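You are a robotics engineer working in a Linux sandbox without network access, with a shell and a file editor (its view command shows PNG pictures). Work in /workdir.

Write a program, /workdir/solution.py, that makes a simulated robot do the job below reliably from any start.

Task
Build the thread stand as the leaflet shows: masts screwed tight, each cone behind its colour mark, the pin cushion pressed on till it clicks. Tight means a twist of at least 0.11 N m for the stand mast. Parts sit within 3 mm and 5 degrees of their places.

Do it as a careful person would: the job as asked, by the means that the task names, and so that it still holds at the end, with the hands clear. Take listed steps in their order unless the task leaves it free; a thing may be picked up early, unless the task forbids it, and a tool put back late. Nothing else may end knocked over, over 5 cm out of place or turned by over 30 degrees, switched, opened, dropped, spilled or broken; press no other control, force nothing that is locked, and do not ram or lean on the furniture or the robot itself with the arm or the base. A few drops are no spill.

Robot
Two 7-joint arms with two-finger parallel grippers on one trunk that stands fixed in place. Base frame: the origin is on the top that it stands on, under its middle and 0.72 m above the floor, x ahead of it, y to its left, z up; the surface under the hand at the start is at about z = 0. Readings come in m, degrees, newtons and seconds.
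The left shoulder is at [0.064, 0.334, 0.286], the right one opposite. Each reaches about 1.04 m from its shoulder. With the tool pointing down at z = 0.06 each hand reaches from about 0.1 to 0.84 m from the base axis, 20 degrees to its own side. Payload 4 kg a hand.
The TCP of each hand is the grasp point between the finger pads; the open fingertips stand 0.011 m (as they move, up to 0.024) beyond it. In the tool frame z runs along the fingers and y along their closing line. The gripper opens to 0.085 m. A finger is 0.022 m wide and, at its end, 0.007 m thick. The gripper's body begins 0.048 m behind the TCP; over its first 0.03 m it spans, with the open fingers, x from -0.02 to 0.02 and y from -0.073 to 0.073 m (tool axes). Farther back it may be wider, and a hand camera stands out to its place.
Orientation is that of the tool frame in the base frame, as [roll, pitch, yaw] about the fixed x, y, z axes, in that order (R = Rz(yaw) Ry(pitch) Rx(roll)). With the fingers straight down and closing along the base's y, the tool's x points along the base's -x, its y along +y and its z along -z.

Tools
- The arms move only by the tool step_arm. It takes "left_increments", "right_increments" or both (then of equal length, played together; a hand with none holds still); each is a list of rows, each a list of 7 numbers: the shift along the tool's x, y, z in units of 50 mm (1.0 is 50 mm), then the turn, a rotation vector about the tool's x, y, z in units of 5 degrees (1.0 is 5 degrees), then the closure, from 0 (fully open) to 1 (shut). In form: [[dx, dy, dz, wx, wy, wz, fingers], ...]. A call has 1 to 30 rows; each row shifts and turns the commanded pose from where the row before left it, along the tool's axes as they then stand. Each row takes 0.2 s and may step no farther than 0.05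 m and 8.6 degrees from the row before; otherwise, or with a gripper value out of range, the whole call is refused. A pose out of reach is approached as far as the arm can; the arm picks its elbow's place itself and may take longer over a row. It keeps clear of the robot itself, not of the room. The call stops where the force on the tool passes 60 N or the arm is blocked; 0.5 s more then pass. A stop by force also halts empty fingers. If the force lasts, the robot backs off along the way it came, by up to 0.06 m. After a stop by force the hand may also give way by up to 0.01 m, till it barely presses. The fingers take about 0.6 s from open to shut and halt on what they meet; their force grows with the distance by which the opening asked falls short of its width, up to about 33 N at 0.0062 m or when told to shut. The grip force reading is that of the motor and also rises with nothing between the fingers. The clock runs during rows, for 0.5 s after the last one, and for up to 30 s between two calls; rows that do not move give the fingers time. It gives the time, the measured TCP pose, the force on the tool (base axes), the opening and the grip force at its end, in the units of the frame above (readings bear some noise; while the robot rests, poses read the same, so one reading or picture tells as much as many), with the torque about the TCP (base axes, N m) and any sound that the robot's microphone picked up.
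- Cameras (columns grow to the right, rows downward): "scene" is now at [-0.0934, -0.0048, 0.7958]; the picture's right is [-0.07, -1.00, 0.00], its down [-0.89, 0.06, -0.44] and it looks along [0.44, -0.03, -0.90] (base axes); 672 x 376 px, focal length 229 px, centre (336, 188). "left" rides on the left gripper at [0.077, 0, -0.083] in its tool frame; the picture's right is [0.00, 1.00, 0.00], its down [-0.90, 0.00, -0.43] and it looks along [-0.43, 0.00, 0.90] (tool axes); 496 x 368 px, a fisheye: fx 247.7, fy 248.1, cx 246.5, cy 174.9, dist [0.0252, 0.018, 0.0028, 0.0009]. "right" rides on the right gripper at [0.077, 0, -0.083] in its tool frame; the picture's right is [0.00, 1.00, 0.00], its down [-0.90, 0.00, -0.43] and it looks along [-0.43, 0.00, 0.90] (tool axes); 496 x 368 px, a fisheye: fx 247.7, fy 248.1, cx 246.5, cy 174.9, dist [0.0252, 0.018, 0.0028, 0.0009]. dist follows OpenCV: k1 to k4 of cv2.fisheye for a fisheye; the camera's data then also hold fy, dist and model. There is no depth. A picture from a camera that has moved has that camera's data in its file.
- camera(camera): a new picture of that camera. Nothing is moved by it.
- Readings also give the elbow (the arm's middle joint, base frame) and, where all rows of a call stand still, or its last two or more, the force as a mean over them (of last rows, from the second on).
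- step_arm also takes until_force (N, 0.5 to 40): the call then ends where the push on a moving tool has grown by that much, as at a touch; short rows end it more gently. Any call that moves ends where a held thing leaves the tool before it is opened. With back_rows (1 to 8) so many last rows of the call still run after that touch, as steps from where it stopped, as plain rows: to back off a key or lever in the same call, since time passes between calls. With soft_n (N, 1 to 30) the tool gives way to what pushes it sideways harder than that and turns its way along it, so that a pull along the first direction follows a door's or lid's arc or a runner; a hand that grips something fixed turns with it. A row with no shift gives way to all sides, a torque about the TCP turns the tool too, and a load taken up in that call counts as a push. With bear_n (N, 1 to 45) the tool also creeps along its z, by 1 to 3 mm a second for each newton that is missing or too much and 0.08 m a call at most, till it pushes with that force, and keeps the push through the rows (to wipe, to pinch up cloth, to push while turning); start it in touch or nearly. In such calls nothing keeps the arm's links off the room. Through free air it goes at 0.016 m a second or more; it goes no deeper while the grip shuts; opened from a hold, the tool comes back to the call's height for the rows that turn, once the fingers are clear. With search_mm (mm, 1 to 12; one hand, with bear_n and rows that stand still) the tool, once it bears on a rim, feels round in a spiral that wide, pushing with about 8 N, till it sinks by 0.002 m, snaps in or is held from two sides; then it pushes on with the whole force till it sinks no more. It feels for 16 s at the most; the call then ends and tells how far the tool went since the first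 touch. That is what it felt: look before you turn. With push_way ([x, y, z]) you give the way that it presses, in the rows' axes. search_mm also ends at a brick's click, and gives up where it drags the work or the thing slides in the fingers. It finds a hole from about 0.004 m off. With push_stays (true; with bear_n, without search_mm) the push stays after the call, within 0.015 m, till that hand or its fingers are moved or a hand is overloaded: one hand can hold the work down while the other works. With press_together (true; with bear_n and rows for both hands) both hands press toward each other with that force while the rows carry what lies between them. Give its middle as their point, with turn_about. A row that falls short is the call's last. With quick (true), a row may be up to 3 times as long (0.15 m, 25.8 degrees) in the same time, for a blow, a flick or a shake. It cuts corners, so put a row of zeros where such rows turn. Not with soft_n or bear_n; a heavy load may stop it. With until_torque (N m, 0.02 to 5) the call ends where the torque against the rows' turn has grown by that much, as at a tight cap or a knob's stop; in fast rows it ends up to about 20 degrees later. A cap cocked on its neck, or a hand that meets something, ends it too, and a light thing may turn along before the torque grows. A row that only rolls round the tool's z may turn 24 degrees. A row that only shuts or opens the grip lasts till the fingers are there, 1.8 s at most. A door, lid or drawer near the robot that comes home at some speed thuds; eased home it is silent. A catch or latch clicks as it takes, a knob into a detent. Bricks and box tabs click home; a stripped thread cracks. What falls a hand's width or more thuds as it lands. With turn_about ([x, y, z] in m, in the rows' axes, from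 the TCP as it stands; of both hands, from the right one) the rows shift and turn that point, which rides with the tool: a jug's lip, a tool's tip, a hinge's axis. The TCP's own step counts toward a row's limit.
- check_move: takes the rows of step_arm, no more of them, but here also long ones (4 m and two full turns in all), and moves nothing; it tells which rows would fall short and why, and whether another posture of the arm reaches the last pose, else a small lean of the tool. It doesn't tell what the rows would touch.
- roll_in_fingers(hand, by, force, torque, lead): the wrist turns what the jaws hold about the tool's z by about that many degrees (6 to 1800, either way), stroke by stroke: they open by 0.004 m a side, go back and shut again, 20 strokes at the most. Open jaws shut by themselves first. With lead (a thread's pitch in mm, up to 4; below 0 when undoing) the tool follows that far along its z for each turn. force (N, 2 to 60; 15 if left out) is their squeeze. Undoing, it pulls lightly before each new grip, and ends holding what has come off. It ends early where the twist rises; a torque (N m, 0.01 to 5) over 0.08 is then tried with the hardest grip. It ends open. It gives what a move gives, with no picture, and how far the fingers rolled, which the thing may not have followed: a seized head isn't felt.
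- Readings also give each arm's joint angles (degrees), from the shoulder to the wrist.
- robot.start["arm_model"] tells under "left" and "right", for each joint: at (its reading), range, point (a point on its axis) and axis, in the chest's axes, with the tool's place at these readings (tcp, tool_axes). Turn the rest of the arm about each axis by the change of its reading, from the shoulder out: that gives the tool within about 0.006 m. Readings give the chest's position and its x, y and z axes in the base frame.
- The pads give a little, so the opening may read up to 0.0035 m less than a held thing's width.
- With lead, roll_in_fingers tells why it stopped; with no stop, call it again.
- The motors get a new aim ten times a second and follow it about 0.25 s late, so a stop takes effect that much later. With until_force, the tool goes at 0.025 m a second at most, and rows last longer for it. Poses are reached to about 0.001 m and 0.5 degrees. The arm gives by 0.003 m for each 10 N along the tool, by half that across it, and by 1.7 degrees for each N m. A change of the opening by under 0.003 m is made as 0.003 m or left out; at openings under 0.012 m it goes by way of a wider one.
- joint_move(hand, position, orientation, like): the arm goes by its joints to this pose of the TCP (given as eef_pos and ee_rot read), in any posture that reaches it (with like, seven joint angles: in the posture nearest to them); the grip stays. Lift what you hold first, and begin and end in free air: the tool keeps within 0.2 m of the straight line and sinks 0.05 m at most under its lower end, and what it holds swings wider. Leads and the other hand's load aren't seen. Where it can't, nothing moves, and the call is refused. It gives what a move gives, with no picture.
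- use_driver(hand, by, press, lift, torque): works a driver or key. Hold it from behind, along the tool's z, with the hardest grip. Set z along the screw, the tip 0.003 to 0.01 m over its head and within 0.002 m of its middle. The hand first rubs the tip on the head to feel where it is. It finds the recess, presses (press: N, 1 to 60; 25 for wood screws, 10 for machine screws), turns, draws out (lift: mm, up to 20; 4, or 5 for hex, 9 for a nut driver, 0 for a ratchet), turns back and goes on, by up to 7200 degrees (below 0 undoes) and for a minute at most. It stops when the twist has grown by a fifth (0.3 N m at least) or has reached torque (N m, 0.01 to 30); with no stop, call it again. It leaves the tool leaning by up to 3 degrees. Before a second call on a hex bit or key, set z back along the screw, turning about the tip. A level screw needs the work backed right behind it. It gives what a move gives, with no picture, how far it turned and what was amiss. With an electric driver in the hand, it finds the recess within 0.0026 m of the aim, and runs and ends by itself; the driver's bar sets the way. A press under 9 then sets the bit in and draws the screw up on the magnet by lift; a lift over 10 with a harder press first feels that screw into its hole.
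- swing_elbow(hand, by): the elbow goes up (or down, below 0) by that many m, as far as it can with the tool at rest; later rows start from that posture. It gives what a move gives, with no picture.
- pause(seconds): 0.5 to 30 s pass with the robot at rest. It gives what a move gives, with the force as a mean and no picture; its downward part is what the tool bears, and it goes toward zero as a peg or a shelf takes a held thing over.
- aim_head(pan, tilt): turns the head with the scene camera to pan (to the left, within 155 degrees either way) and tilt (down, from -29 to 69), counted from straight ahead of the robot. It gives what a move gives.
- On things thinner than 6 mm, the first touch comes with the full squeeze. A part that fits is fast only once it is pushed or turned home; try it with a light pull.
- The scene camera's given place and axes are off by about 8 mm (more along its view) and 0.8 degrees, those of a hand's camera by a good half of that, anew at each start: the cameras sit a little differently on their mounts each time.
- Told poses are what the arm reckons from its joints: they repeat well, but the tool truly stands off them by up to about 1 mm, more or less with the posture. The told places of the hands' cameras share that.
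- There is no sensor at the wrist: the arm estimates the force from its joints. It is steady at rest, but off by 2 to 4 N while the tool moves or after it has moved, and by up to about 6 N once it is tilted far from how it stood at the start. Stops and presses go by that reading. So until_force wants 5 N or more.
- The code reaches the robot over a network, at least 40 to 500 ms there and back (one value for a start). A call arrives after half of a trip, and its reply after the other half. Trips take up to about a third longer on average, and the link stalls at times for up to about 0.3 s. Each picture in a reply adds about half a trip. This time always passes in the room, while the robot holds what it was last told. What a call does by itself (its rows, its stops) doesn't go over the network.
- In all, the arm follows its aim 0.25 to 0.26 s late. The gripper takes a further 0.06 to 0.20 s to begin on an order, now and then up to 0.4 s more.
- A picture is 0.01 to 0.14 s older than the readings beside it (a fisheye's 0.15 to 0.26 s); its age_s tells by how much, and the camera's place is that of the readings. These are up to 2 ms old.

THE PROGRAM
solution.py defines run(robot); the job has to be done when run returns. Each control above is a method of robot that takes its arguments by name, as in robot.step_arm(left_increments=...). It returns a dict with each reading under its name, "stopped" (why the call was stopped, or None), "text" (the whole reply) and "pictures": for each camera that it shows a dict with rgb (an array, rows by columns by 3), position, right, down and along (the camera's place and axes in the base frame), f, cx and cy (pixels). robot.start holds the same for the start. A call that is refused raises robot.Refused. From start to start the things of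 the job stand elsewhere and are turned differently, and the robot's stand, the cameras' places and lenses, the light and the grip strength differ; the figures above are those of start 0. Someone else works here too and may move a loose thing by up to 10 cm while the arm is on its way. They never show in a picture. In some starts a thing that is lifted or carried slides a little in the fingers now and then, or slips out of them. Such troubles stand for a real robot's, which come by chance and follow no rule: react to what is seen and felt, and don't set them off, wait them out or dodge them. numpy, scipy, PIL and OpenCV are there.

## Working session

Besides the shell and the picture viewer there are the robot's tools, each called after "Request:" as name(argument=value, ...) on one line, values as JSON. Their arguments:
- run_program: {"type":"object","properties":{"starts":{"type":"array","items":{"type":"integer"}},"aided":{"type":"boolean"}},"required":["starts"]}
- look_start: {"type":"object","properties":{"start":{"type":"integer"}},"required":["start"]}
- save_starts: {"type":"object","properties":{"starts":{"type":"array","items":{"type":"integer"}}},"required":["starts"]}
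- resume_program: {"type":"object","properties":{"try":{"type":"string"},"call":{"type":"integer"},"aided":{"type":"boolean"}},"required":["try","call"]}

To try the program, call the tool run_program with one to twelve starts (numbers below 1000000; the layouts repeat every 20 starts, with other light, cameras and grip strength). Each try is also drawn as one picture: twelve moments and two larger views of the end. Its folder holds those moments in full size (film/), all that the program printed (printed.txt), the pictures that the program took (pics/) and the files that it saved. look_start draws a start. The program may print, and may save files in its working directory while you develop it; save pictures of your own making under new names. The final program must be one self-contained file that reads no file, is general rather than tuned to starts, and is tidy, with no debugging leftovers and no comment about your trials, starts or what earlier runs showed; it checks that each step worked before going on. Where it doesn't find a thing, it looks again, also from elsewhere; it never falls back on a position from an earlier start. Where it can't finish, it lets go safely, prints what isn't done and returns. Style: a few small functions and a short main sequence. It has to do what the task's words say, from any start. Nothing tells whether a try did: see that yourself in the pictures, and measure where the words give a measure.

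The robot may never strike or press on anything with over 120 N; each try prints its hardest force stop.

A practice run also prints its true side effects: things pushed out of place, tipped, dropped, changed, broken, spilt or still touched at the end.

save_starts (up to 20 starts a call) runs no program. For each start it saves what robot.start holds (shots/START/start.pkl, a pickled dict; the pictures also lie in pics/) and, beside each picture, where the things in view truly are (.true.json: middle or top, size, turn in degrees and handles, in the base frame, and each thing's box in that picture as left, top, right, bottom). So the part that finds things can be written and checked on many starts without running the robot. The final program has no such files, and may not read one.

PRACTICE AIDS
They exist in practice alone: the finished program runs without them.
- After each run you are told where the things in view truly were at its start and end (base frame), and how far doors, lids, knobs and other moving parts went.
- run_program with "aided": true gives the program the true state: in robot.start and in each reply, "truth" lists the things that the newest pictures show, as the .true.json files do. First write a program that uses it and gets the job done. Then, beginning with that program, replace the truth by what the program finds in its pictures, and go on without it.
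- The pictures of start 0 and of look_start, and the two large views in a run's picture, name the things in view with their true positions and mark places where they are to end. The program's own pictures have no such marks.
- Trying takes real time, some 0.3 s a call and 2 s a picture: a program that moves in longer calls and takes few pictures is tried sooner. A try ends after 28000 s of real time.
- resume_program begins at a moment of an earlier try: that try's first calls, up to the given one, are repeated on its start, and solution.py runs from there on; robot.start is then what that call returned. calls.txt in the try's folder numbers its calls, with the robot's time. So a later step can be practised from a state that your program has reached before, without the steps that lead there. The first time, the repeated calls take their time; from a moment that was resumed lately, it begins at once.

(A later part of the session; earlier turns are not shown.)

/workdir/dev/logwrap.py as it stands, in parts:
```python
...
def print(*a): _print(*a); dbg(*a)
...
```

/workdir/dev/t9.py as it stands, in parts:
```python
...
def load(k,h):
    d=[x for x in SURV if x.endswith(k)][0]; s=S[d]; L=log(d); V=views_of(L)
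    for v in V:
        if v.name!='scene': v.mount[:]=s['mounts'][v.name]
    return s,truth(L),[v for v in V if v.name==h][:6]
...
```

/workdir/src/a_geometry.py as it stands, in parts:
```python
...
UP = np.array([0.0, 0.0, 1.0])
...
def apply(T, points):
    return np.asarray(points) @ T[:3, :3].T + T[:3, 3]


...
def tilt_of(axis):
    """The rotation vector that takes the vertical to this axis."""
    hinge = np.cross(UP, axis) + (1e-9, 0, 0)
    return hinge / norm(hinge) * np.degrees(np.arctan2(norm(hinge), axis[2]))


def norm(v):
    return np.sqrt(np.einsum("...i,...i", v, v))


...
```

Request:
run_program(starts=[11,4], aided=true)

```text
start 11: the program crashed; ended at 162 s after 77 calls; force stops 0; side effects: stand mast is still touched; picture: runs/011_start11/film.png
truly, at the start (base frame, m): thread stand base middle [0.335, -0.017, 0.018], turned -86.0 degrees; spindle middle [0.22, 0.345, 0.038], turned 90.0 degrees; cone holder middle [0.177, 0.26, 0.024], turned -116.0 degrees; twist cone middle [0.355, -0.39, 0.041], turned 90.0 degrees; spindle middle [0.29, 0.345, 0.038], turned 90.0 degrees; cone holder middle [0.286, 0.247, 0.024], turned -86.0 degrees; twist cone middle [0.423, -0.316, 0.041], turned -61.0 degrees; spindle middle [0.36, 0.345, 0.038], turned 90.0 degrees; cone holder middle [0.377, 0.261, 0.024], turned 171.0 degrees; twist cone middle [0.435, -0.39, 0.041], turned 90.0 degrees; spindle middle [0.43, 0.345, 0.038], turned 90.0 degrees; cone holder middle [0.484, 0.376, 0.022], turned 15.0 degrees; twist cone middle [0.355, -0.315, 0.041], turned 90.0 degrees; thread guide bar middle [0.325, 0.187, 0.019], turned 0.0 degrees; thimble middle [0.224, -0.224, 0.02], turned 107.0 degrees; stand mast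 middle [0.435, -0.245, 0.077], turned 90.0 degrees
truly, at the end (base frame, m): thread stand base middle [0.335, -0.017, 0.018], turned -86.0 degrees; spindle middle [0.22, 0.345, 0.038], turned 90.0 degrees; cone holder middle [0.177, 0.26, 0.024], turned -116.0 degrees; twist cone middle [0.355, -0.39, 0.041], turned 90.0 degrees; spindle middle [0.29, 0.345, 0.038], turned 90.0 degrees; cone holder middle [0.286, 0.247, 0.024], turned -86.0 degrees; spindle middle [0.36, 0.345, 0.038], turned 90.0 degrees; cone holder middle [0.377, 0.261, 0.024], turned 171.0 degrees; spindle middle [0.43, 0.345, 0.038], turned 90.0 degrees; cone holder middle [0.484, 0.376, 0.022], turned 15.0 degrees; twist cone middle [0.355, -0.315, 0.041], turned 90.0 degrees; thread guide bar middle [0.325, 0.187, 0.019], turned 0.0 degrees; thimble middle [0.224, -0.224, 0.02], turned 107.0 degrees; stand mast middle [0.387, 0.107, 0.094], turned 15.0 degrees; stand mast middle [0.355, -0.245, 0.077], turned 90.0 degrees; pin cushion middle [0.25, -0.275, 0.023], turned 90.0 degrees
Traceback (most recent call last):
  File "solution.py", line 999, in run
    _run(p)
    ~~~~^^^
  File "solution.py", line 954, in run
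    builder.install(part)
    ~~~~~~~~~~~~~~~^^^^^^
  File "solution.py", line 938, in install
    self.screw(part)
    ~~~~~~~~~~^^^^^^
  File "solution.py", line 901, in screw
    arm.follow(turns)
    ~~~~~~~~~~^^^^^^^
  File "solution.py", line 540, in follow
    self.read(self.robot.step_arm(**{f"{self.name}_increments": rows[first:first + 30]}, **limits))
              ~~~~~~~~~~~~~~~~~~~^^^^^^^^^^^^^^^^^^^^^^^^^^^^^^^^^^^^^^^^^^^^^^^^^^^^^^^^^^^^^^^^^
  File "solution.py", line 981, in call
    r = getattr(s._r, name)(**k)
Refused: row 1 steps farther than a row can; nothing moved

start 4: the program crashed; ended at 206 s after 81 calls; force stops 0; side effects: stand mast is still touched; picture: runs/011_start4/film.png
truly, at the start (base frame, m): thread stand base middle [0.188, -0.035, 0.018], turned -83.0 degrees; spindle middle [0.17, 0.345, 0.038], turned 90.0 degrees; cone holder middle [0.19, 0.281, 0.024], turned -171.0 degrees; twist cone middle [0.305, -0.39, 0.041], turned 90.0 degrees; spindle middle [0.24, 0.345, 0.038], turned 90.0 degrees; cone holder middle [0.438, 0.351, 0.021], turned 86.0 degrees; twist cone middle [0.385, -0.315, 0.041], turned 90.0 degrees; spindle middle [0.31, 0.345, 0.038], turned 90.0 degrees; cone holder middle [0.283, 0.277, 0.024], turned 3.0 degrees; twist cone middle [0.385, -0.39, 0.041], turned 90.0 degrees; spindle middle [0.38, 0.345, 0.038], turned 90.0 degrees; cone holder middle [0.41, 0.255, 0.024], turned 32.0 degrees; twist cone middle [0.305, -0.315, 0.041], turned 90.0 degrees; thread guide bar middle [0.275, 0.187, 0.019], turned 0.0 degrees; thimble middle [0.17, -0.363, 0.02], turned 125.0 degrees; stand mast middle [0.385, -0.245, 0.077], turned 90.0 degrees
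truly, at the end (base frame, m): thread stand base middle [0.188, -0.034, 0.018], turned -83.0 degrees; spindle middle [0.17, 0.345, 0.038], turned 90.0 degrees; cone holder middle [0.19, 0.281, 0.024], turned -171.0 degrees; twist cone middle [0.305, -0.39, 0.041], turned 90.0 degrees; spindle middle [0.24, 0.345, 0.038], turned 90.0 degrees; cone holder middle [0.438, 0.351, 0.021], turned 86.0 degrees; spindle middle [0.31, 0.345, 0.038], turned 90.0 degrees; cone holder middle [0.283, 0.277, 0.024], turned 3.0 degrees; spindle middle [0.38, 0.345, 0.038], turned 90.0 degrees; cone holder middle [0.41, 0.255, 0.024], turned 32.0 degrees; twist cone middle [0.305, -0.315, 0.041], turned 90.0 degrees; thread guide bar middle [0.275, 0.187, 0.019], turned 0.0 degrees; thimble middle [0.17, -0.363, 0.02], turned 125.0 degrees; stand mast middle [0.233, 0.092, 0.093], turned -173.0 degrees; pin cushion middle [0.219, -0.257, 0.023], turned 52.0 degrees; spindle board middle [0.275, 0.26, 0.012], turned -90.0 degrees
Traceback (most recent call last):
  File "solution.py", line 999, in run
    _run(p)
    ~~~~^^^
  File "solution.py", line 954, in run
    builder.install(part)
    ~~~~~~~~~~~~~~~^^^^^^
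  File "solution.py", line 938, in install
    self.screw(part)
    ~~~~~~~~~~^^^^^^
  File "solution.py", line 901, in screw
    arm.follow(turns)
    ~~~~~~~~~~^^^^^^^
  File "solution.py", line 540, in follow
    self.read(self.robot.step_arm(**{f"{self.name}_increments": rows[first:first + 30]}, **limits))
              ~~~~~~~~~~~~~~~~~~~^^^^^^^^^^^^^^^^^^^^^^^^^^^^^^^^^^^^^^^^^^^^^^^^^^^^^^^^^^^^^^^^^
  File "solution.py", line 981, in call
    r = getattr(s._r, name)(**k)
Refused: row 1 steps farther than a row can; nothing moved
```

```bash
cd /workdir; cat > dev/an.py <<'E'
import sys; from v import *
NAMES={'mast':'stand mast','spindle':'spindle','cone holder':'cone holder','thimble':'thimble','pin cushion':'pin cushion','guide bar':'thread guide bar'}
HEIGHT={'mast':.138,'spindle':.06,'cone holder':.032,'thimble':.023,'pin cushion':.029,'guide bar':.006}
def rows(d):
    L=pickle.load(open(d+'/log.pkl','rb')); N=pickle.load(open(d+'/notes.pkl','rb')); out=[]; base=None
    for n in N:
        for _,_,r in L[:n['i']+1]:
            if isinstance(r,dict):
                for t in r.get('truth',[]):
                    if t['name']=='thread stand base': base=t
        tr=L[n['i']][2].get('truth',[]); c=apply(n['T'],HEIGHT.get(n['name'],.066)/2*UP)
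        m=[t for t in tr if t['name']==NAMES.get(n['name'],'twist cone')]; t=min(m,key=lambda t:norm(c-t['centre'])) if m else None
        out.append((n,c,t if t and norm(c-t['centre'])<0.03 else None,base))
    return out
if __name__=='__main__':
    for n,c,t,b in rows(sys.argv[1]):
        print(n['i'],n['what'],n['name'],n['arm'][0],'part err',None if t is None else ((c-t['centre'])*1e3).round(1),'tilt',None if t is None else t['tilt'],'fit',round(norm(tilt_of(n['T'][:3,2])),1), '' if n['base'] is None else ('base err',((n['base'][:2,3]-b['centre'][:2])*1e3).round(1).tolist()))
E
cut -c1-260 runs/011_start4/dev.txt | grep -v camera; cd dev; python3 an.py ../runs/011_start4;  python3 an.py ../runs/011_start11
```

```text
   #1 joint_move left t=4.3 [0.3297, 0.4604, 0.3303] [179.9, 0.1, -45.0] F[0.7, 0.0, 0.6] T[-0.14, -0.18, -0.15] o=0.0851 g=0.1 j=[-32, -1, -6, 103, 0, 78, 71] {'position': [0.33, 0.46, 0.33], 'orientation': [180.0, 0.0, -45.000000000000014]}   (2.2s)
   #2 joint_move right t=8.8 [0.3302, -0.4601, 0.3296] [-180.0, 0.0, 45.1] F[-1.2, 0.1, 0.1] T[-0.12, -0.16, -0.01] o=0.0851 g=0.1 j=[-32, -1, -6, 103, 0, 78, 71] {'position': [0.33, -0.46, 0.33], 'orientation': [180.0, 0.0, 45.000000000000014]}   (2.2s)
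   #3 aim_head  [] (0.8s)
   #5 step_arm left t=19.3 [0.2603, -0.0749, 0.2092] [179.9, -0.3, 19.7] F[-0.7, 0.8, 0.8] T[-0.33, -0.2, 0.03] o=0.0851 g=0.1 j=[41, 29, -35, 93, 18, 64, -100] {'left_increments': 26}   (3.9s)
   #7 step_arm left t=24.1 [0.2593, 0.0146, 0.2304] [179.9, 0.0, -44.5] F[0.0, -0.2, 0.3] T[-0.12, -0.19, -0.04] o=0.0851 g=0.1 j=[16, 22, -55, 105, 20, 64, -34] {'left_increments': 16}   (2.1s)
   #9 step_arm left t=29.0 [0.2603, -0.0748, 0.2099] [179.6, 0.1, -110.2] F[1.2, 0.3, 0.4] T[-0.08, 0.19, -0.15] o=0.0851 g=0.1 j=[26, 40, -65, 92, 38, 73, 13] {'left_increments': 16}   (2.1s)
   #11 step_arm left t=33.8 [0.2597, 0.0143, 0.2296] [180.0, 0.2, -175.2] F[0.2, 0.2, 0.4] T[-0.05, -0.19, 0.0] o=0.0851 g=0.0 j=[6, 45, -90, 104, 46, 80, 68] {'left_increments': 16}   (2.1s)
calibrated left 0.69 [ 0.0038  0.0026 -0.0079  0.2182  0.1148  0.1798] [ 0.18746479 -0.03485286]
   #13 step_arm left t=38.8 [0.3291, 0.141, 0.2802] [-179.7, 0.0, -135.1] F[0.7, -0.3, 0.5] T[-0.2, -0.1, 0.12] o=0.0851 g=0.1 j=[-26, 36, -98, 105, 37, 82, 56] {'left_increments': 13}   (2.3s)
   #15 step_arm left t=43.0 [0.4191, 0.3003, 0.2596] [179.8, -0.1, -89.8] F[1.1, 0.9, 0.4] T[-0.37, -0.12, 0.02] o=0.0851 g=0.1 j=[-50, 38, -89, 103, 38, 80, 43] {'left_increments': 13}   (1.8s)
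   #17 step_arm left t=46.8 [0.2604, 0.2998, 0.2596] [179.9, 0.0, -89.9] F[1.1, 1.2, 1.0] T[-0.33, 0.1, -0.11] o=0.0851 g=0.0 j=[-78, 33, -121, 124, 29, 76, 34] {'left_increments': 11}   (1.8s)
   #19 step_arm left t=52.3 [0.2799, 0.2997, 0.2803] [-179.8, -0.1, 0.0] F[0.8, 1.1, 0.0] T[-0.25, -0.1, 0.07] o=0.0851 g=0.0 j=[-109, 15, -128, 119, 13, 71, -24] {'left_increments': 19}   (2.7s)
   #21 step_arm left t=56.6 [0.42, 0.3804, 0.28] [179.9, 0.0, -0.1] F[0.3, -0.3, -0.1] T[-0.03, -0.05, -0.07] o=0.0851 g=0.0 j=[-139, -21, -109, 100, -20, 74, 34] {'left_increments': 11}   (1.7s)
   #23 step_arm left t=61.1 [0.3304, 0.4599, 0.3296] [-179.8, 0.1, -44.8] F[0.9, 0.4, 0.4] T[-0.19, -0.15, -0.01] o=0.0851 g=0.2 j=[-137, -1, -107, 102, -1, 78, 75] {'left_increments': 14}   (1.9s)
   #25 step_arm left t=65.0 [0.3292, 0.4602, 0.3305] [179.8, -0.2, -44.8] F[1.3, 0.2, 0.3] T[-0.12, 0.05, -0.06] o=0.0851 g=0.0 j=[-137, -1, -106, 102, -2, 78, 76] {'left_increments': 7}   (1.6s)
   #26 step_arm right t=70.6 [0.2604, 0.015, 0.2104] [-180.0, -0.1, -20.2] F[-1.5, -1.3, 0.8] T[0.24, -0.26, -0.06] o=0.0851 g=0.0 j=[34, 22, -35, 103, 15, 60, -94] {'right_increments': 23}   (2.8s)
   #28 step_arm right t=75.5 [0.2602, -0.0746, 0.23] [-179.9, 0.1, 44.9] F[-0.2, 0.4, 1.0] T[-0.15, 0.05, -0.12] o=0.0851 g=0.1 j=[8, 14, -52, 112, 12, 60, -20] {'right_increments': 16}   (2.2s)
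   #30 step_arm right t=80.3 [0.2601, 0.0153, 0.21] [-179.9, 0.0, 110.0] F[-1.7, -1.0, 1.6] T[0.06, -0.3, -0.1] o=0.0851 g=0.0 j=[18, 32, -62, 102, 30, 65, 20] {'right_increments': 16}   (2.0s)
   #32 step_arm right t=85.2 [0.2602, -0.0747, 0.2294] [180.0, -0.1, 175.2] F[-1.4, 0.2, -0.3] T[-0.16, -0.1, -0.17] o=0.0851 g=0.0 j=[-7, 37, -92, 112, 39, 74, 78] {'right_increments': 16}   (2.1s)
calibrated right 0.7 [-0.0012  0.0012 -0.0013  0.3936 -0.1213 -0.3354] [ 0.18759737 -0.03597555]
   #34 step_arm right t=90.4 [0.3305, -0.1405, 0.2803] [179.8, 0.2, 135.0] F[-1.9, 0.1, 0.1] T[0.03, -0.21, 0.03] o=0.0851 g=0.0 j=[-27, 29, -91, 105, 30, 77, 64] {'right_increments': 13}   (2.2s)
   #36 step_arm right t=94.7 [0.4195, -0.3002, 0.2604] [-179.9, -0.3, 89.9] F[-0.4, -1.5, -0.3] T[0.1, -0.18, -0.07] o=0.0851 g=0.0 j=[-50, 31, -81, 103, 31, 74, 51] {'right_increments': 13}   (1.8s)
   #38 step_arm right t=98.5 [0.26, -0.2999, 0.2591] [180.0, 0.4, 90.0] F[-1.5, -0.8, 0.9] T[0.1, -0.2, 0.07] o=0.0851 g=0.2 j=[-88, 26, -122, 124, 24, 72, 46] {'right_increments': 11}   (1.6s)
   #40 step_arm right t=103.9 [0.28, -0.3003, 0.2804] [-179.9, 0.0, 0.2] F[-1.6, -0.2, 0.2] T[-0.1, -0.13, -0.17] o=0.0851 g=0.0 j=[-118, 13, -133, 119, 10, 70, -19] {'right_increments': 19}   (2.4s)
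   #42 step_arm right t=107.9 [0.4197, -0.3799, 0.2804] [-179.9, -0.1, -0.2] F[-2.2, 0.4, -0.2] T[-0.16, -0.36, -0.14] o=0.0851 g=0.0 j=[-140, -20, -112, 100, -19, 74, 32] {'right_increments': 11}   (1.8s)
   #44 step_arm right t=112.4 [0.3301, -0.46, 0.3292] [-179.8, 0.1, 45.2] F[-1.0, 0.0, 0.7] T[0.04, -0.13, -0.07] o=0.0851 g=0.0 j=[-141, -2, -110, 102, -2, 78, 76] {'right_increments': 14}   (2.0s)
found guide bar 0.61 [0.2747 0.1864 0.0161] [ 0. -0.  0.]
found cone holder 0.56 [0.1896 0.2808 0.0081] [0. 0. 0.]
found cone holder 0.52 [0.2828 0.2766 0.0082] [0. 0. 0.]
found cone holder 0.52 [0.4099 0.2544 0.0081] [ 0. -0.  0.]
found cone holder 0.45 [0.4339 0.3507 0.0056] [-0. 14.  0.]
found blue cone 0.56 [ 0.3049 -0.3911  0.0084] [0. 0. 0.]
found red cone 0.47 [ 0.385  -0.3169  0.0085] [0. 0. 0.]
found cream cone 0.5 [ 0.3847 -0.3909  0.0088] [ 0. -0.  0.]
found green cone 0.5 [ 0.305  -0.3164  0.0084] [0. 0. 0.]
found pin cushion 0.58 [ 0.2191 -0.2579  0.0081] [0. 0. 0.]
found mast 0.45 [ 0.3045 -0.2463  0.0081] [0. 0. 0.]
found mast 0.42 [ 0.3846 -0.2464  0.0079] [0. 0. 0.]
found thimble 0.58 [ 0.1695 -0.3638  0.0083] [ 0. -0.  0.]
==  mast
      option left 0 0.99 0.28
      option right 0 0.56 0.31
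      option right -10 0.11 0.26
   #46 step_arm right t=138.4 [0.3305, -0.4611, 0.3293] [-179.8, 0.1, 45.2] F[-0.1, -0.8, 0.7] T[0.2, 0.0, -0.12] o=0.0395 g=0.1 j=[-141, -2, -110, 102, -2, 78, 77] {'right_increments': 1}   (12.8s)
   #47 step_arm right t=142.8 [0.309, -0.2445, 0.1907] [179.8, 9.9, 20.2] F[0.2, -1.0, -1.0] T[0.07, 0.06, -0.04] o=0.0395 g=0.0 j=[-127, -14, -134, 119, -9, 61, 18] {'right_increments': 17}   (2.4s)
   sharpen mast 0.5 [-0.2 -0.1 -0.2] [0. 0. 0.]
   #49 step_arm right t=145.0 [0.3081, -0.2457, 0.1783] [179.8, 9.9, 19.7] F[0.4, -1.7, 1.1] T[0.2, 0.05, 0.02] o=0.0395 g=0.0 j=[-127, -16, -134, 120, -11, 59, 19] {'right_increments': 3}   (1.0s)
   #50 step_arm right t=148.1 [0.3081, -0.2439, 0.1254] [-179.8, 10.2, 19.8] F[-0.6, -2.8, 1.2] T[0.36, -0.16, -0.04] o=0.0395 g=0.0 j=[-132, -23, -138, 125, -18, 50, 26] {'right_increments': 11, 'until_force': 10}   (1.7s)
   #51 step_arm right t=149.7 [0.3083, -0.2439, 0.1257] [-179.8, 10.1, 19.8] F[-0.5, -2.7, 1.4] T[0.34, -0.16, -0.04] o=0.022 g=28.9 j=[-132, -23, -137, 125, -17, 49, 26] {'right_increments': 1}   (1.7s)
   #52 step_arm right t=151.9 [0.3087, -0.2433, 0.1558] [-179.8, 10.1, 19.8] F[-0.3, -2.3, -2.2] T[0.27, -0.07, -0.2] o=0.022 g=28.6 j=[-129, -19, -134, 122, -14, 55, 23] {'right_increments': 6}   (2.4s)
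   #53 step_arm right t=156.1 [0.2354, 0.0903, 0.1621] [-179.7, 10.2, -3.1] F[-0.5, -0.6, 0.3] T[0.15, -0.16, -0.15] o=0.022 g=28.4 j=[-99, -35, -143, 93, -31, 68, -38] {'right_increments': 16}   (3.5s)
   align mast score [0.38] [0.48] hold change [ 0.3 -0.  -1. ] [ 0.2 -0.2 -0. ] off [-2.   -0.24 18.01] base z 0.3
   #55 step_arm right t=158.3 [0.238, 0.0905, 0.157] [-179.8, 10.2, -3.1] F[-1.6, -1.8, -0.3] T[0.15, -0.24, -0.07] o=0.022 g=28.6 j=[-99, -36, -143, 93, -31, 67, -37] {'right_increments': 3}   (1.4s)
   align mast score [0.39] [0.47] hold change [-0.1  0.3 -0.4] [ 0.1 -0.1 -0. ] off [ 0.65  0.09 12.76] base z 0.2
   #57 step_arm right t=160.6 [0.2379, 0.0908, 0.1571] [179.7, 10.7, -3.2] F[-2.2, -1.0, -0.6] T[0.04, -0.34, 0.01] o=0.022 g=28.9 j=[-99, -36, -143, 92, -31, 68, -37] {'right_increments': 3}   (1.2s)
   align mast score [0.38] [0.46] hold change [ 0.1  0.1 -0. ] [ 0.1 -0.1 -0. ] off [-0.39 -0.65 12.87] base z 0.2
   #59 step_arm right t=162.8 [0.2391, 0.0908, 0.1577] [-179.8, 10.7, -3.1] F[-0.8, -0.8, -1.4] T[0.0, -0.12, -0.07] o=0.022 g=28.6 j=[-99, -36, -143, 93, -32, 68, -37] {'right_increments': 3}   (1.2s)
   align mast score [0.36] [0.46] hold change [-0.2 -0.3  0.4] [-0.   0.1 -0. ] off [ 0.71  0.3  13.77] base z 0.3
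   #61 step_arm right t=165.3 [0.238, 0.0921, 0.1565] [179.7, 10.6, -3.2] F[0.6, -1.5, -0.3] T[0.21, 0.01, -0.02] o=0.022 g=29.1 j=[-99, -36, -143, 92, -32, 68, -37] {'right_increments': 3}   (1.3s)
   #62 step_arm right t=168.1 [0.2373, 0.0915, 0.1428] [179.7, 10.6, -3.2] F[-1.4, -1.8, 1.5] T[0.16, -0.17, -0.01] o=0.022 g=29.2 j=[-99, -38, -143, 93, -33, 66, -36] {'right_increments': 9, 'until_force': 6} stopped in row 9 (right hand): the force on the to
   insert mast short -1.1 [-1.4 -1.8  1.5]
   #64 step_arm right t=170.2 [0.2373, 0.0915, 0.1428] [179.7, 10.6, -3.2] F[-1.2, -1.3, 0.9] T[0.16, -0.15, -0.03] o=0.0405 g=0.0 j=[-99, -38, -143, 93, -33, 66, -36] {'right_increments': 1}   (1.1s)
   #65 step_arm right t=172.5 [0.2379, 0.0915, 0.2076] [179.7, 10.6, -3.2] F[0.0, -2.1, 0.1] T[0.23, 0.0, -0.19] o=0.0405 g=0.0 j=[-98, -33, -141, 88, -29, 75, -40] {'right_increments': 7}   (1.1s)
   check mast [0.48] [-0.9  0.2 -1.7] [-0.  -0.3  0. ]
   screw right 30 120 1.7354089757893627
   #67 step_arm right t=174.4 [0.2379, 0.0915, 0.2075] [179.7, 10.6, -3.2] F[-0.1, -2.1, 0.0] T[0.24, 0.0, -0.19] o=0.0405 g=0.0 j=[-98, -33, -141, 88, -29, 75, -40] {'right_increments': 1}   (0.6s)
   #68 step_arm right t=180.4 [0.233, 0.0897, 0.2086] [179.9, 0.1, 126.9] F[-1.3, -1.1, 0.1] T[0.21, -0.18, 0.03] o=0.0405 g=0.0 j=[-95, -27, -150, 93, -15, 64, 76] {'right_increments': 25}   (2.7s)
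   check mast [0.41] [ 0.7 -0.5 -2.3] [ 0.   0.2 -0. ]
   #70 step_arm right t=182.6 [0.2333, 0.0898, 0.1955] [180.0, 0.1, 126.8] F[-0.8, -0.2, 1.4] T[0.02, -0.04, 0.1] o=0.0405 g=0.1 j=[-95, -28, -150, 94, -16, 62, 77] {'right_increments': 3}   (0.8s)
   #71 step_arm right t=185.8 [0.2329, 0.0911, 0.1414] [179.9, -0.1, 126.5] F[-0.6, -1.1, 0.5] T[0.14, -0.11, -0.02] o=0.0405 g=0.0 j=[-96, -33, -150, 99, -20, 54, 80] {'right_increments': 11, 'until_force': 10}   (1.4s)
   #72 step_arm right t=187.1 [0.233, 0.0919, 0.1417] [179.7, -0.1, 126.5] F[0.5, -0.9, 1.3] T[0.34, -0.19, 0.02] o=0.0217 g=29.7 j=[-96, -33, -150, 99, -20, 54, 79] {'right_increments': 1}   (0.9s)
   #73 step_arm right t=189.9 [0.2335, 0.0916, 0.1415] [-179.7, -0.2, 6.7] F[2.0, 2.9, 1.1] T[-0.16, -0.49, 0.06] o=0.0217 g=28.9 j=[-76, -46, -113, 98, -46, 68, -18] {'right_increments': 8}   (2.5s)
   #74 step_arm right t=191.7 [0.2335, 0.0916, 0.1413] [-179.8, -0.2, 6.7] F[-1.1, -0.7, 0.6] T[0.03, -0.1, 0.02] o=0.0304 g=0.0 j=[-76, -46, -113, 98, -46, 68, -18] {'right_increments': 1}   (1.2s)
   stroke 0 0.06 0.02
   #75 step_arm right t=194.5 [0.2322, 0.0905, 0.1399] [-179.8, -0.3, 126.7] F[-1.2, -2.0, -0.2] T[0.21, -0.1, -0.11] o=0.0304 g=0.1 j=[-91, -34, -143, 98, -25, 56, 84] {'right_increments': 6}   (1.5s)
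   #76 step_arm right t=196.1 [0.2334, 0.0912, 0.1402] [179.9, -0.3, 126.4] F[0.8, 1.0, -0.3] T[0.19, -0.23, -0.07] o=0.0217 g=28.4 j=[-91, -35, -143, 98, -25, 55, 84] {'right_increments': 1}   (1.1s)
   #77 step_arm right t=198.8 [0.2331, 0.0913, 0.1399] [-179.7, -0.2, 6.9] F[2.8, 3.1, 1.4] T[0.38, -0.51, 0.01] o=0.0217 g=28.8 j=[-76, -46, -113, 98, -46, 68, -18] {'right_increments': 8}   (2.7s)
   #78 step_arm right t=201.0 [0.2331, 0.0913, 0.1398] [-179.8, -0.1, 6.9] F[-1.9, -1.5, 1.2] T[0.25, -0.33, -0.01] o=0.0304 g=0.1 j=[-76, -46, -113, 98, -46, 68, -17] {'right_increments': 1}   (1.5s)
   stroke 1 0.01 -0.01
   #79 step_arm right t=203.7 [0.23, 0.0886, 0.1383] [-179.2, -0.6, 126.4] F[0.2, -0.2, -0.8] T[0.07, -0.17, -0.02] o=0.0304 g=0.8 j=[-92, -34, -144, 99, -24, 55, 84] {'right_increments': 6}   (1.5s)
   #80 step_arm right t=205.2 [0.2327, 0.0914, 0.1392] [-179.7, -0.5, 126.3] F[4.5, 3.2, 0.0] T[0.25, -0.31, -0.07] o=0.0217 g=28.6 j=[-92, -34, -144, 98, -24, 55, 84] {'right_increments': 1}   (1.2s)
   # REFUSED step_arm row 1 steps farther than a row can; nothing moved
48 sharpen mast r part err None tilt None fit 0.0 
54 align mast r part err None tilt None fit 0.3 ('base err', [-0.4, -1.4])
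56 align mast r part err None tilt None fit 0.4 ('base err', [-0.5, -1.5])
58 align mast r part err None tilt None fit 0.3 ('base err', [-0.6, -1.3])
60 align mast r part err None tilt None fit 0.2 ('base err', [-0.7, -1.5])
63 inserted mast r part err None tilt None fit 0.3 
66 check mast r part err None tilt None fit 0.3 ('base err', [-0.3, -1.2])
69 check mast r part err None tilt None fit 0.2 ('base err', [-0.6, -0.8])
48 sharpen mast r part err [ 0.9  0.2 -0.3] tilt 0 fit 0.0 
54 align mast r part err [ 0.9  0.3 -0.5] tilt 0 fit 0.1 ('base err', [2.0, 0.1])
56 align mast r part err [ 1.2 -0.6 -0.4] tilt 0 fit 0.2 ('base err', [1.9, 0.1])
58 align mast r part err [ 0.5  0.  -0.8] tilt 1 fit 0.5 ('base err', [1.7, 0.3])
60 align mast r part err [ 0.8 -0.7 -0.2] tilt 0 fit 0.4 ('base err', [1.7, 0.1])
63 inserted mast r part err [ 0.6 -0.5 -0.3] tilt 0 fit 0.2 
66 check mast r part err [ 0.2 -0.4 -2. ] tilt 0 fit 0.1 ('base err', [1.6, 0.4])
69 check mast r part err [ 1.4 -0.4 -2.4] tilt 0 fit 0.2 ('base err', [1.3, 0.4])
```

```bash
cd /workdir && cat build.sh && cat src/a_geometry.py src/b_shapes.py
```

```text
#!/bin/bash
cd /workdir; cat src/[a-z]_*.py dev/logwrap.py > solution.py; python3 -c "import ast;ast.parse(open('/workdir/solution.py').read())"
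"""Builds the thread stand: masts, spindles, holders, thimble, pin cushion, cones, guide bar.

Lengths are in metres, angles in degrees, and poses are 4 x 4 matrices in the robot's base frame.
"""
import copy
import itertools

import cv2
import numpy as np
from scipy import ndimage
from scipy.spatial.transform import Rotation

MM = 0.001
UP = np.array([0.0, 0.0, 1.0])


class Trouble(Exception):
    """A step did not work out."""


# ---------------------------------------------------------------- poses

def pose(at=(0, 0, 0), turn=(0, 0, 0)):
    """The pose at a point, turned by a rotation vector."""
    T = np.eye(4)
    T[:3, :3], T[:3, 3] = Rotation.from_rotvec(turn, degrees=True).as_matrix(), at
    return T


def yawed(angle):
    return pose(turn=angle * UP)


def lifted(T, height):
    return pose(height * UP) @ T


def apply(T, points):
    return np.asarray(points) @ T[:3, :3].T + T[:3, 3]


def inverse(T):
    return np.linalg.inv(T)


def turn_of(T):
    return Rotation.from_matrix(T[:3, :3]).as_rotvec(degrees=True)


def tilt_of(axis):
    """The rotation vector that takes the vertical to this axis."""
    hinge = np.cross(UP, axis) + (1e-9, 0, 0)
    return hinge / norm(hinge) * np.degrees(np.arctan2(norm(hinge), axis[2]))


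def norm(v):
    return np.sqrt(np.einsum("...i,...i", v, v))


def grid(*ranges):
    return np.stack(np.meshgrid(*ranges, indexing="ij"), -1).reshape(-1, len(ranges))


def box(x, y, z, step=8 * MM):
    """Points that fill a box."""
    return grid(*[np.linspace(a, b, int(np.ceil(abs(b - a) / step)) + 1) for a, b in (x, y, z)])


def circle(radius, z, count):
    a = np.linspace(0, 2 * np.pi, count, endpoint=False)
    return np.c_[radius * np.cos(a), radius * np.sin(a), np.full(count, z)]


# ---------------------------------------------------------------- shapes of the parts

# Each material's look under even light: mean and spread of log brightness, log red/green, log blue/green.
PAINT = {
    "mat": (0, -0.22, -0.2, 0.5, 0.08, 0.06),
    "wood": (0.4, 0.1, -0.27, 0.25, 0.06, 0.1),
    "plate": (0.25, -0.06, 0, 0.4, 0.05, 0.05),
    "steel": (0.1, 0.02, -0.08, 0.6, 0.07, 0.08),
    "white": (0.58, 0, -0.05, 0.25, 0.04, 0.05),
    "black": (-0.6, 0.02, -0.12, 0.35, 0.08, 0.08),
    "teak": (0.15, 0.24, -0.26, 0.3, 0.08, 0.13),
    "gold": (-0.15, 0.19, -0.63, 0.35, 0.11, 0.25),
    "orange": (0.2, 0.3, -0.62, 0.25, 0.1, 0.17),
    "card": (0.24, 0.04, -0.19, 0.25, 0.06, 0.08),
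    "blue": (-0.3, -0.02, 0.2, 0.45, 0.08, 0.14),
    "red": (-0.35, 0.57, -0.15, 0.45, 0.2, 0.09),
    "cream": (0.38, 0.03, -0.17, 0.28, 0.05, 0.07),
    "green": (-0.35, -0.14, -0.34, 0.45, 0.11, 0.08),
}
THREADS = ("blue", "red", "cream", "green")


class Turned:
    """A solid of revolution, from its section: rows of radius and height in mm, and the paint up to the next row.

    `paint` is what it is known by from afar, and `tilts` are the ways in which it may rest other than upright.
    """

    def __init__(self, section, paint, tilts):
        corners, paints = np.array([row[:2] for row in section]) * MM, [row[2] for row in section]
        self.radius, self.height = corners.max(0)
        self.pieces = [np.vstack([circle(*a, 24), circle(*b, 24)]) for a, b in zip(corners, corners[1:])]
        self.points, self.paint = np.vstack(self.pieces), paint
        self.core = np.vstack([piece for piece, own in zip(self.pieces, paints) if own == paint] or self.pieces)
        self.rests = [[np.eye(4)]]
        for tilt in tilts:
            count = 1 + int(np.sin(np.radians(tilt)) * (20 + 500 * self.height))
            self.rests.append([yawed(360 * k / count) @ pose(turn=(0, tilt, 0)) for k in range(count)])
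        self.solid = np.zeros((800, 200), np.uint8)
        cv2.fillPoly(self.solid, [np.int32(corners * 4000 + 0.5)], 1)
        self.solid = cv2.erode(self.solid, np.ones((5, 5)))
        self.rims = np.vstack([circle(r, z, int(6 + 1500 * r)) for r, z in corners if r > 0])
        skin = [(*point, *(b - a) / norm(b - a), own) for a, b, own in zip(corners, corners[1:], paints)
                for point in np.linspace(a, b, 2 * int(norm(b - a) / (4 * MM)) + 3)[1::2]]
        self.walls = np.array([row[:4] for row in skin if row[3] > 0.3])
        painted = [row for row in skin if row[4]][::2]
        self.spots = np.vstack([circle(r, z, 12) for r, z, *_ in painted] + [np.zeros((0, 3))])
        self.normals = np.vstack([circle(dz, -dr, 12) for _, _, dr, dz, _ in painted] + [np.zeros((0, 3))])
        self.paints = np.repeat([row[4] for row in painted], 12)

    def seen(self, points, eye):
        way = (eye - points) / norm(eye - points)[:, None]
        rays = points[:, None] + way[:, None] * np.linspace(1.5 * MM, 1.1 * self.height + self.radius, 40)[:, None]
        r, z = np.int32(np.hypot(rays[..., 0], rays[..., 1]) * 4000), np.int32(rays[..., 2] * 4000)
        return ~(self.solid[z.clip(0, 799), r.clip(0, 199)] * (z > 0)).any(1)

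    def features(self, eye):
        """What an eye sees of it: edge points with their directions, and surface points with their paints."""
        r, z, dr, dz = self.walls.T
        reach = (r + dr / dz * (eye[2] - z)) / (norm(eye[:2]) + 1e-9)
        r, z, dr, dz, reach = np.tile(np.c_[self.walls, reach][abs(reach) < 0.97], (2, 1)).T
        angle = np.arctan2(eye[1], eye[0]) + np.arccos(reach) * np.repeat([1, -1], len(reach) // 2)
        edges = np.vstack([self.rims, np.c_[r * np.cos(angle), r * np.sin(angle), z]])
        ways = np.vstack([np.cross(UP, self.rims), np.c_[dr * np.cos(angle), dr * np.sin(angle), dz]])
        keep = self.seen(edges, eye)
        facing = (self.normals * (eye - self.spots)).sum(1) > 0.3 * norm(eye - self.spots)
        facing[facing] = self.seen(self.spots[facing], eye)
        return edges[keep], ways[keep], self.spots[facing], self.paints[facing]


class Slab:
    """A box with its origin under its middle, and with patches on its top: x, y, half sizes or radius, paint."""

    def __init__(self, size, paint, patches=()):
        x, y, self.height = np.array(size) * (MM / 2, MM / 2, MM)
        self.radius, self.half = np.hypot(x, y), np.array([x, y])
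        self.points = box((-x, x), (-y, y), (0, self.height), 0.03)
        self.pieces, self.paint, self.core = [self.points], paint, self.points[self.points[:, 2] == self.height]
        ways = sorted(np.arange(-90, 90, 2), key=abs)
        self.rests = [[yawed(way) for way in some] for some in (ways[:7], ways[7:])]
        self.rim, self.rim_ways = self.outline(x, y, 8 * MM)
        top = [(self.rim, self.rim_ways)]
        spots = box((-0.9 * x, 0.9 * x), (-0.7 * y, 0.7 * y), (0, 0), 0.04)
        self.paints = [paint] * len(spots)
        for u, v, half, patch in patches:
            centre = np.array([u, v, 0]) * MM
            if np.ndim(half):
                edge, way = self.outline(half[0] * MM, half[1] * MM, 3 * MM)
            else:
                edge = circle(half * MM, 0, 12)
                way = np.cross(UP, edge)
            top.append((edge + centre, way))
            if patch:
                spots = np.vstack([spots, centre + 0.7 * edge[::3]])
                self.paints += [patch] * len(edge[::3])
        self.edges, self.ways = (np.vstack(rows) for rows in zip(*top))
        self.edges, self.spots = self.edges + self.height * UP, spots + self.height * UP

    @staticmethod
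    def outline(x, y, step):
        corners = np.array([(-x, -y, 0), (x, -y, 0), (x, y, 0), (-x, y, 0), (-x, -y, 0)])
        sides = [np.linspace(a, b, int(norm(b - a) / step) + 2)[1:-1] for a, b in zip(corners, corners[1:])]
        return np.vstack(sides), np.repeat(np.diff(corners, axis=0), [len(s) for s in sides], axis=0)

    def features(self, eye):
        outward = np.cross(self.rim_ways, UP) / norm(self.rim_ways)[:, None]
        keep = (outward * (eye - self.rim)).sum(1) > 0.1 * norm(eye - self.rim)
        return (np.vstack([self.edges, self.rim[keep]]), np.vstack([self.ways, self.rim_ways[keep]]),
                self.spots, np.array(self.paints))


HOLES = (-108, -36, 36, 108)
BASE = Slab((290, 160, 20), "plate", [(x, 0, 4.4, None) for x in HOLES] + [(x, -34, (17, 5), None) for x in HOLES])
BAR = Slab((270, 22, 6), "teak", [(x, 0, 5.5, "white") for x in (-90, -30, 30, 90)]
           + [(x, 0, 3.7, None) for x in (-120, 120)])
RACK = Slab((234, 24, 14), "teak")
TRAY = Slab((300, 220, 8), "wood")
MAST = Turned([(0, 0, None), (12.5, 0, None), (12.5, 18, None), (5.6, 23.5, None), (5.6, 100, None),
               (10.8, 100, "black"), (10.8, 125.5, "black"), (3, 125.5, None), (3, 138, None), (0, 138, None)],
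              "black", (90,))
SPINDLE = Turned([(0, 0, None), (4, 0, "steel"), (4, 60, None), (0, 60, None)], "steel", (90,))
HOLDER = Turned([(4.4, 0, "white"), (23, 0, "white"), (23, 5.3, "white"), (10.4, 5.3, "white"), (10.4, 30, "white"),
                 (8, 32, "white"), (4.4, 32, None), (4.4, 0, None)], "white", (17, 115))
THIMBLE = Turned([(7.5, 0, None), (8.9, 0, "gold"), (8.9, 19.5, "gold"), (0, 23, None), (0, 19, None), (7.5, 0, None)],
                 "gold", (90,))
CUSHION = Turned([(4.3, 0, "teak"), (17, 0, None), (17, 15, None), (18.5, 15, "orange"), (18.5, 19, "orange"),
                  (15, 25.7, "orange"), (0, 29, None)], "orange", (17, 90))
CONES = {thread: Turned([(11.2, 0, "card"), (13, 0, None), (22, 4, thread), (17.6, 56.5, thread), (13, 60.4, "card"),
                         (13, 66, "card"), (11.2, 66, None), (11.2, 0, None)], thread, (17, 94))
         for thread in THREADS}
```

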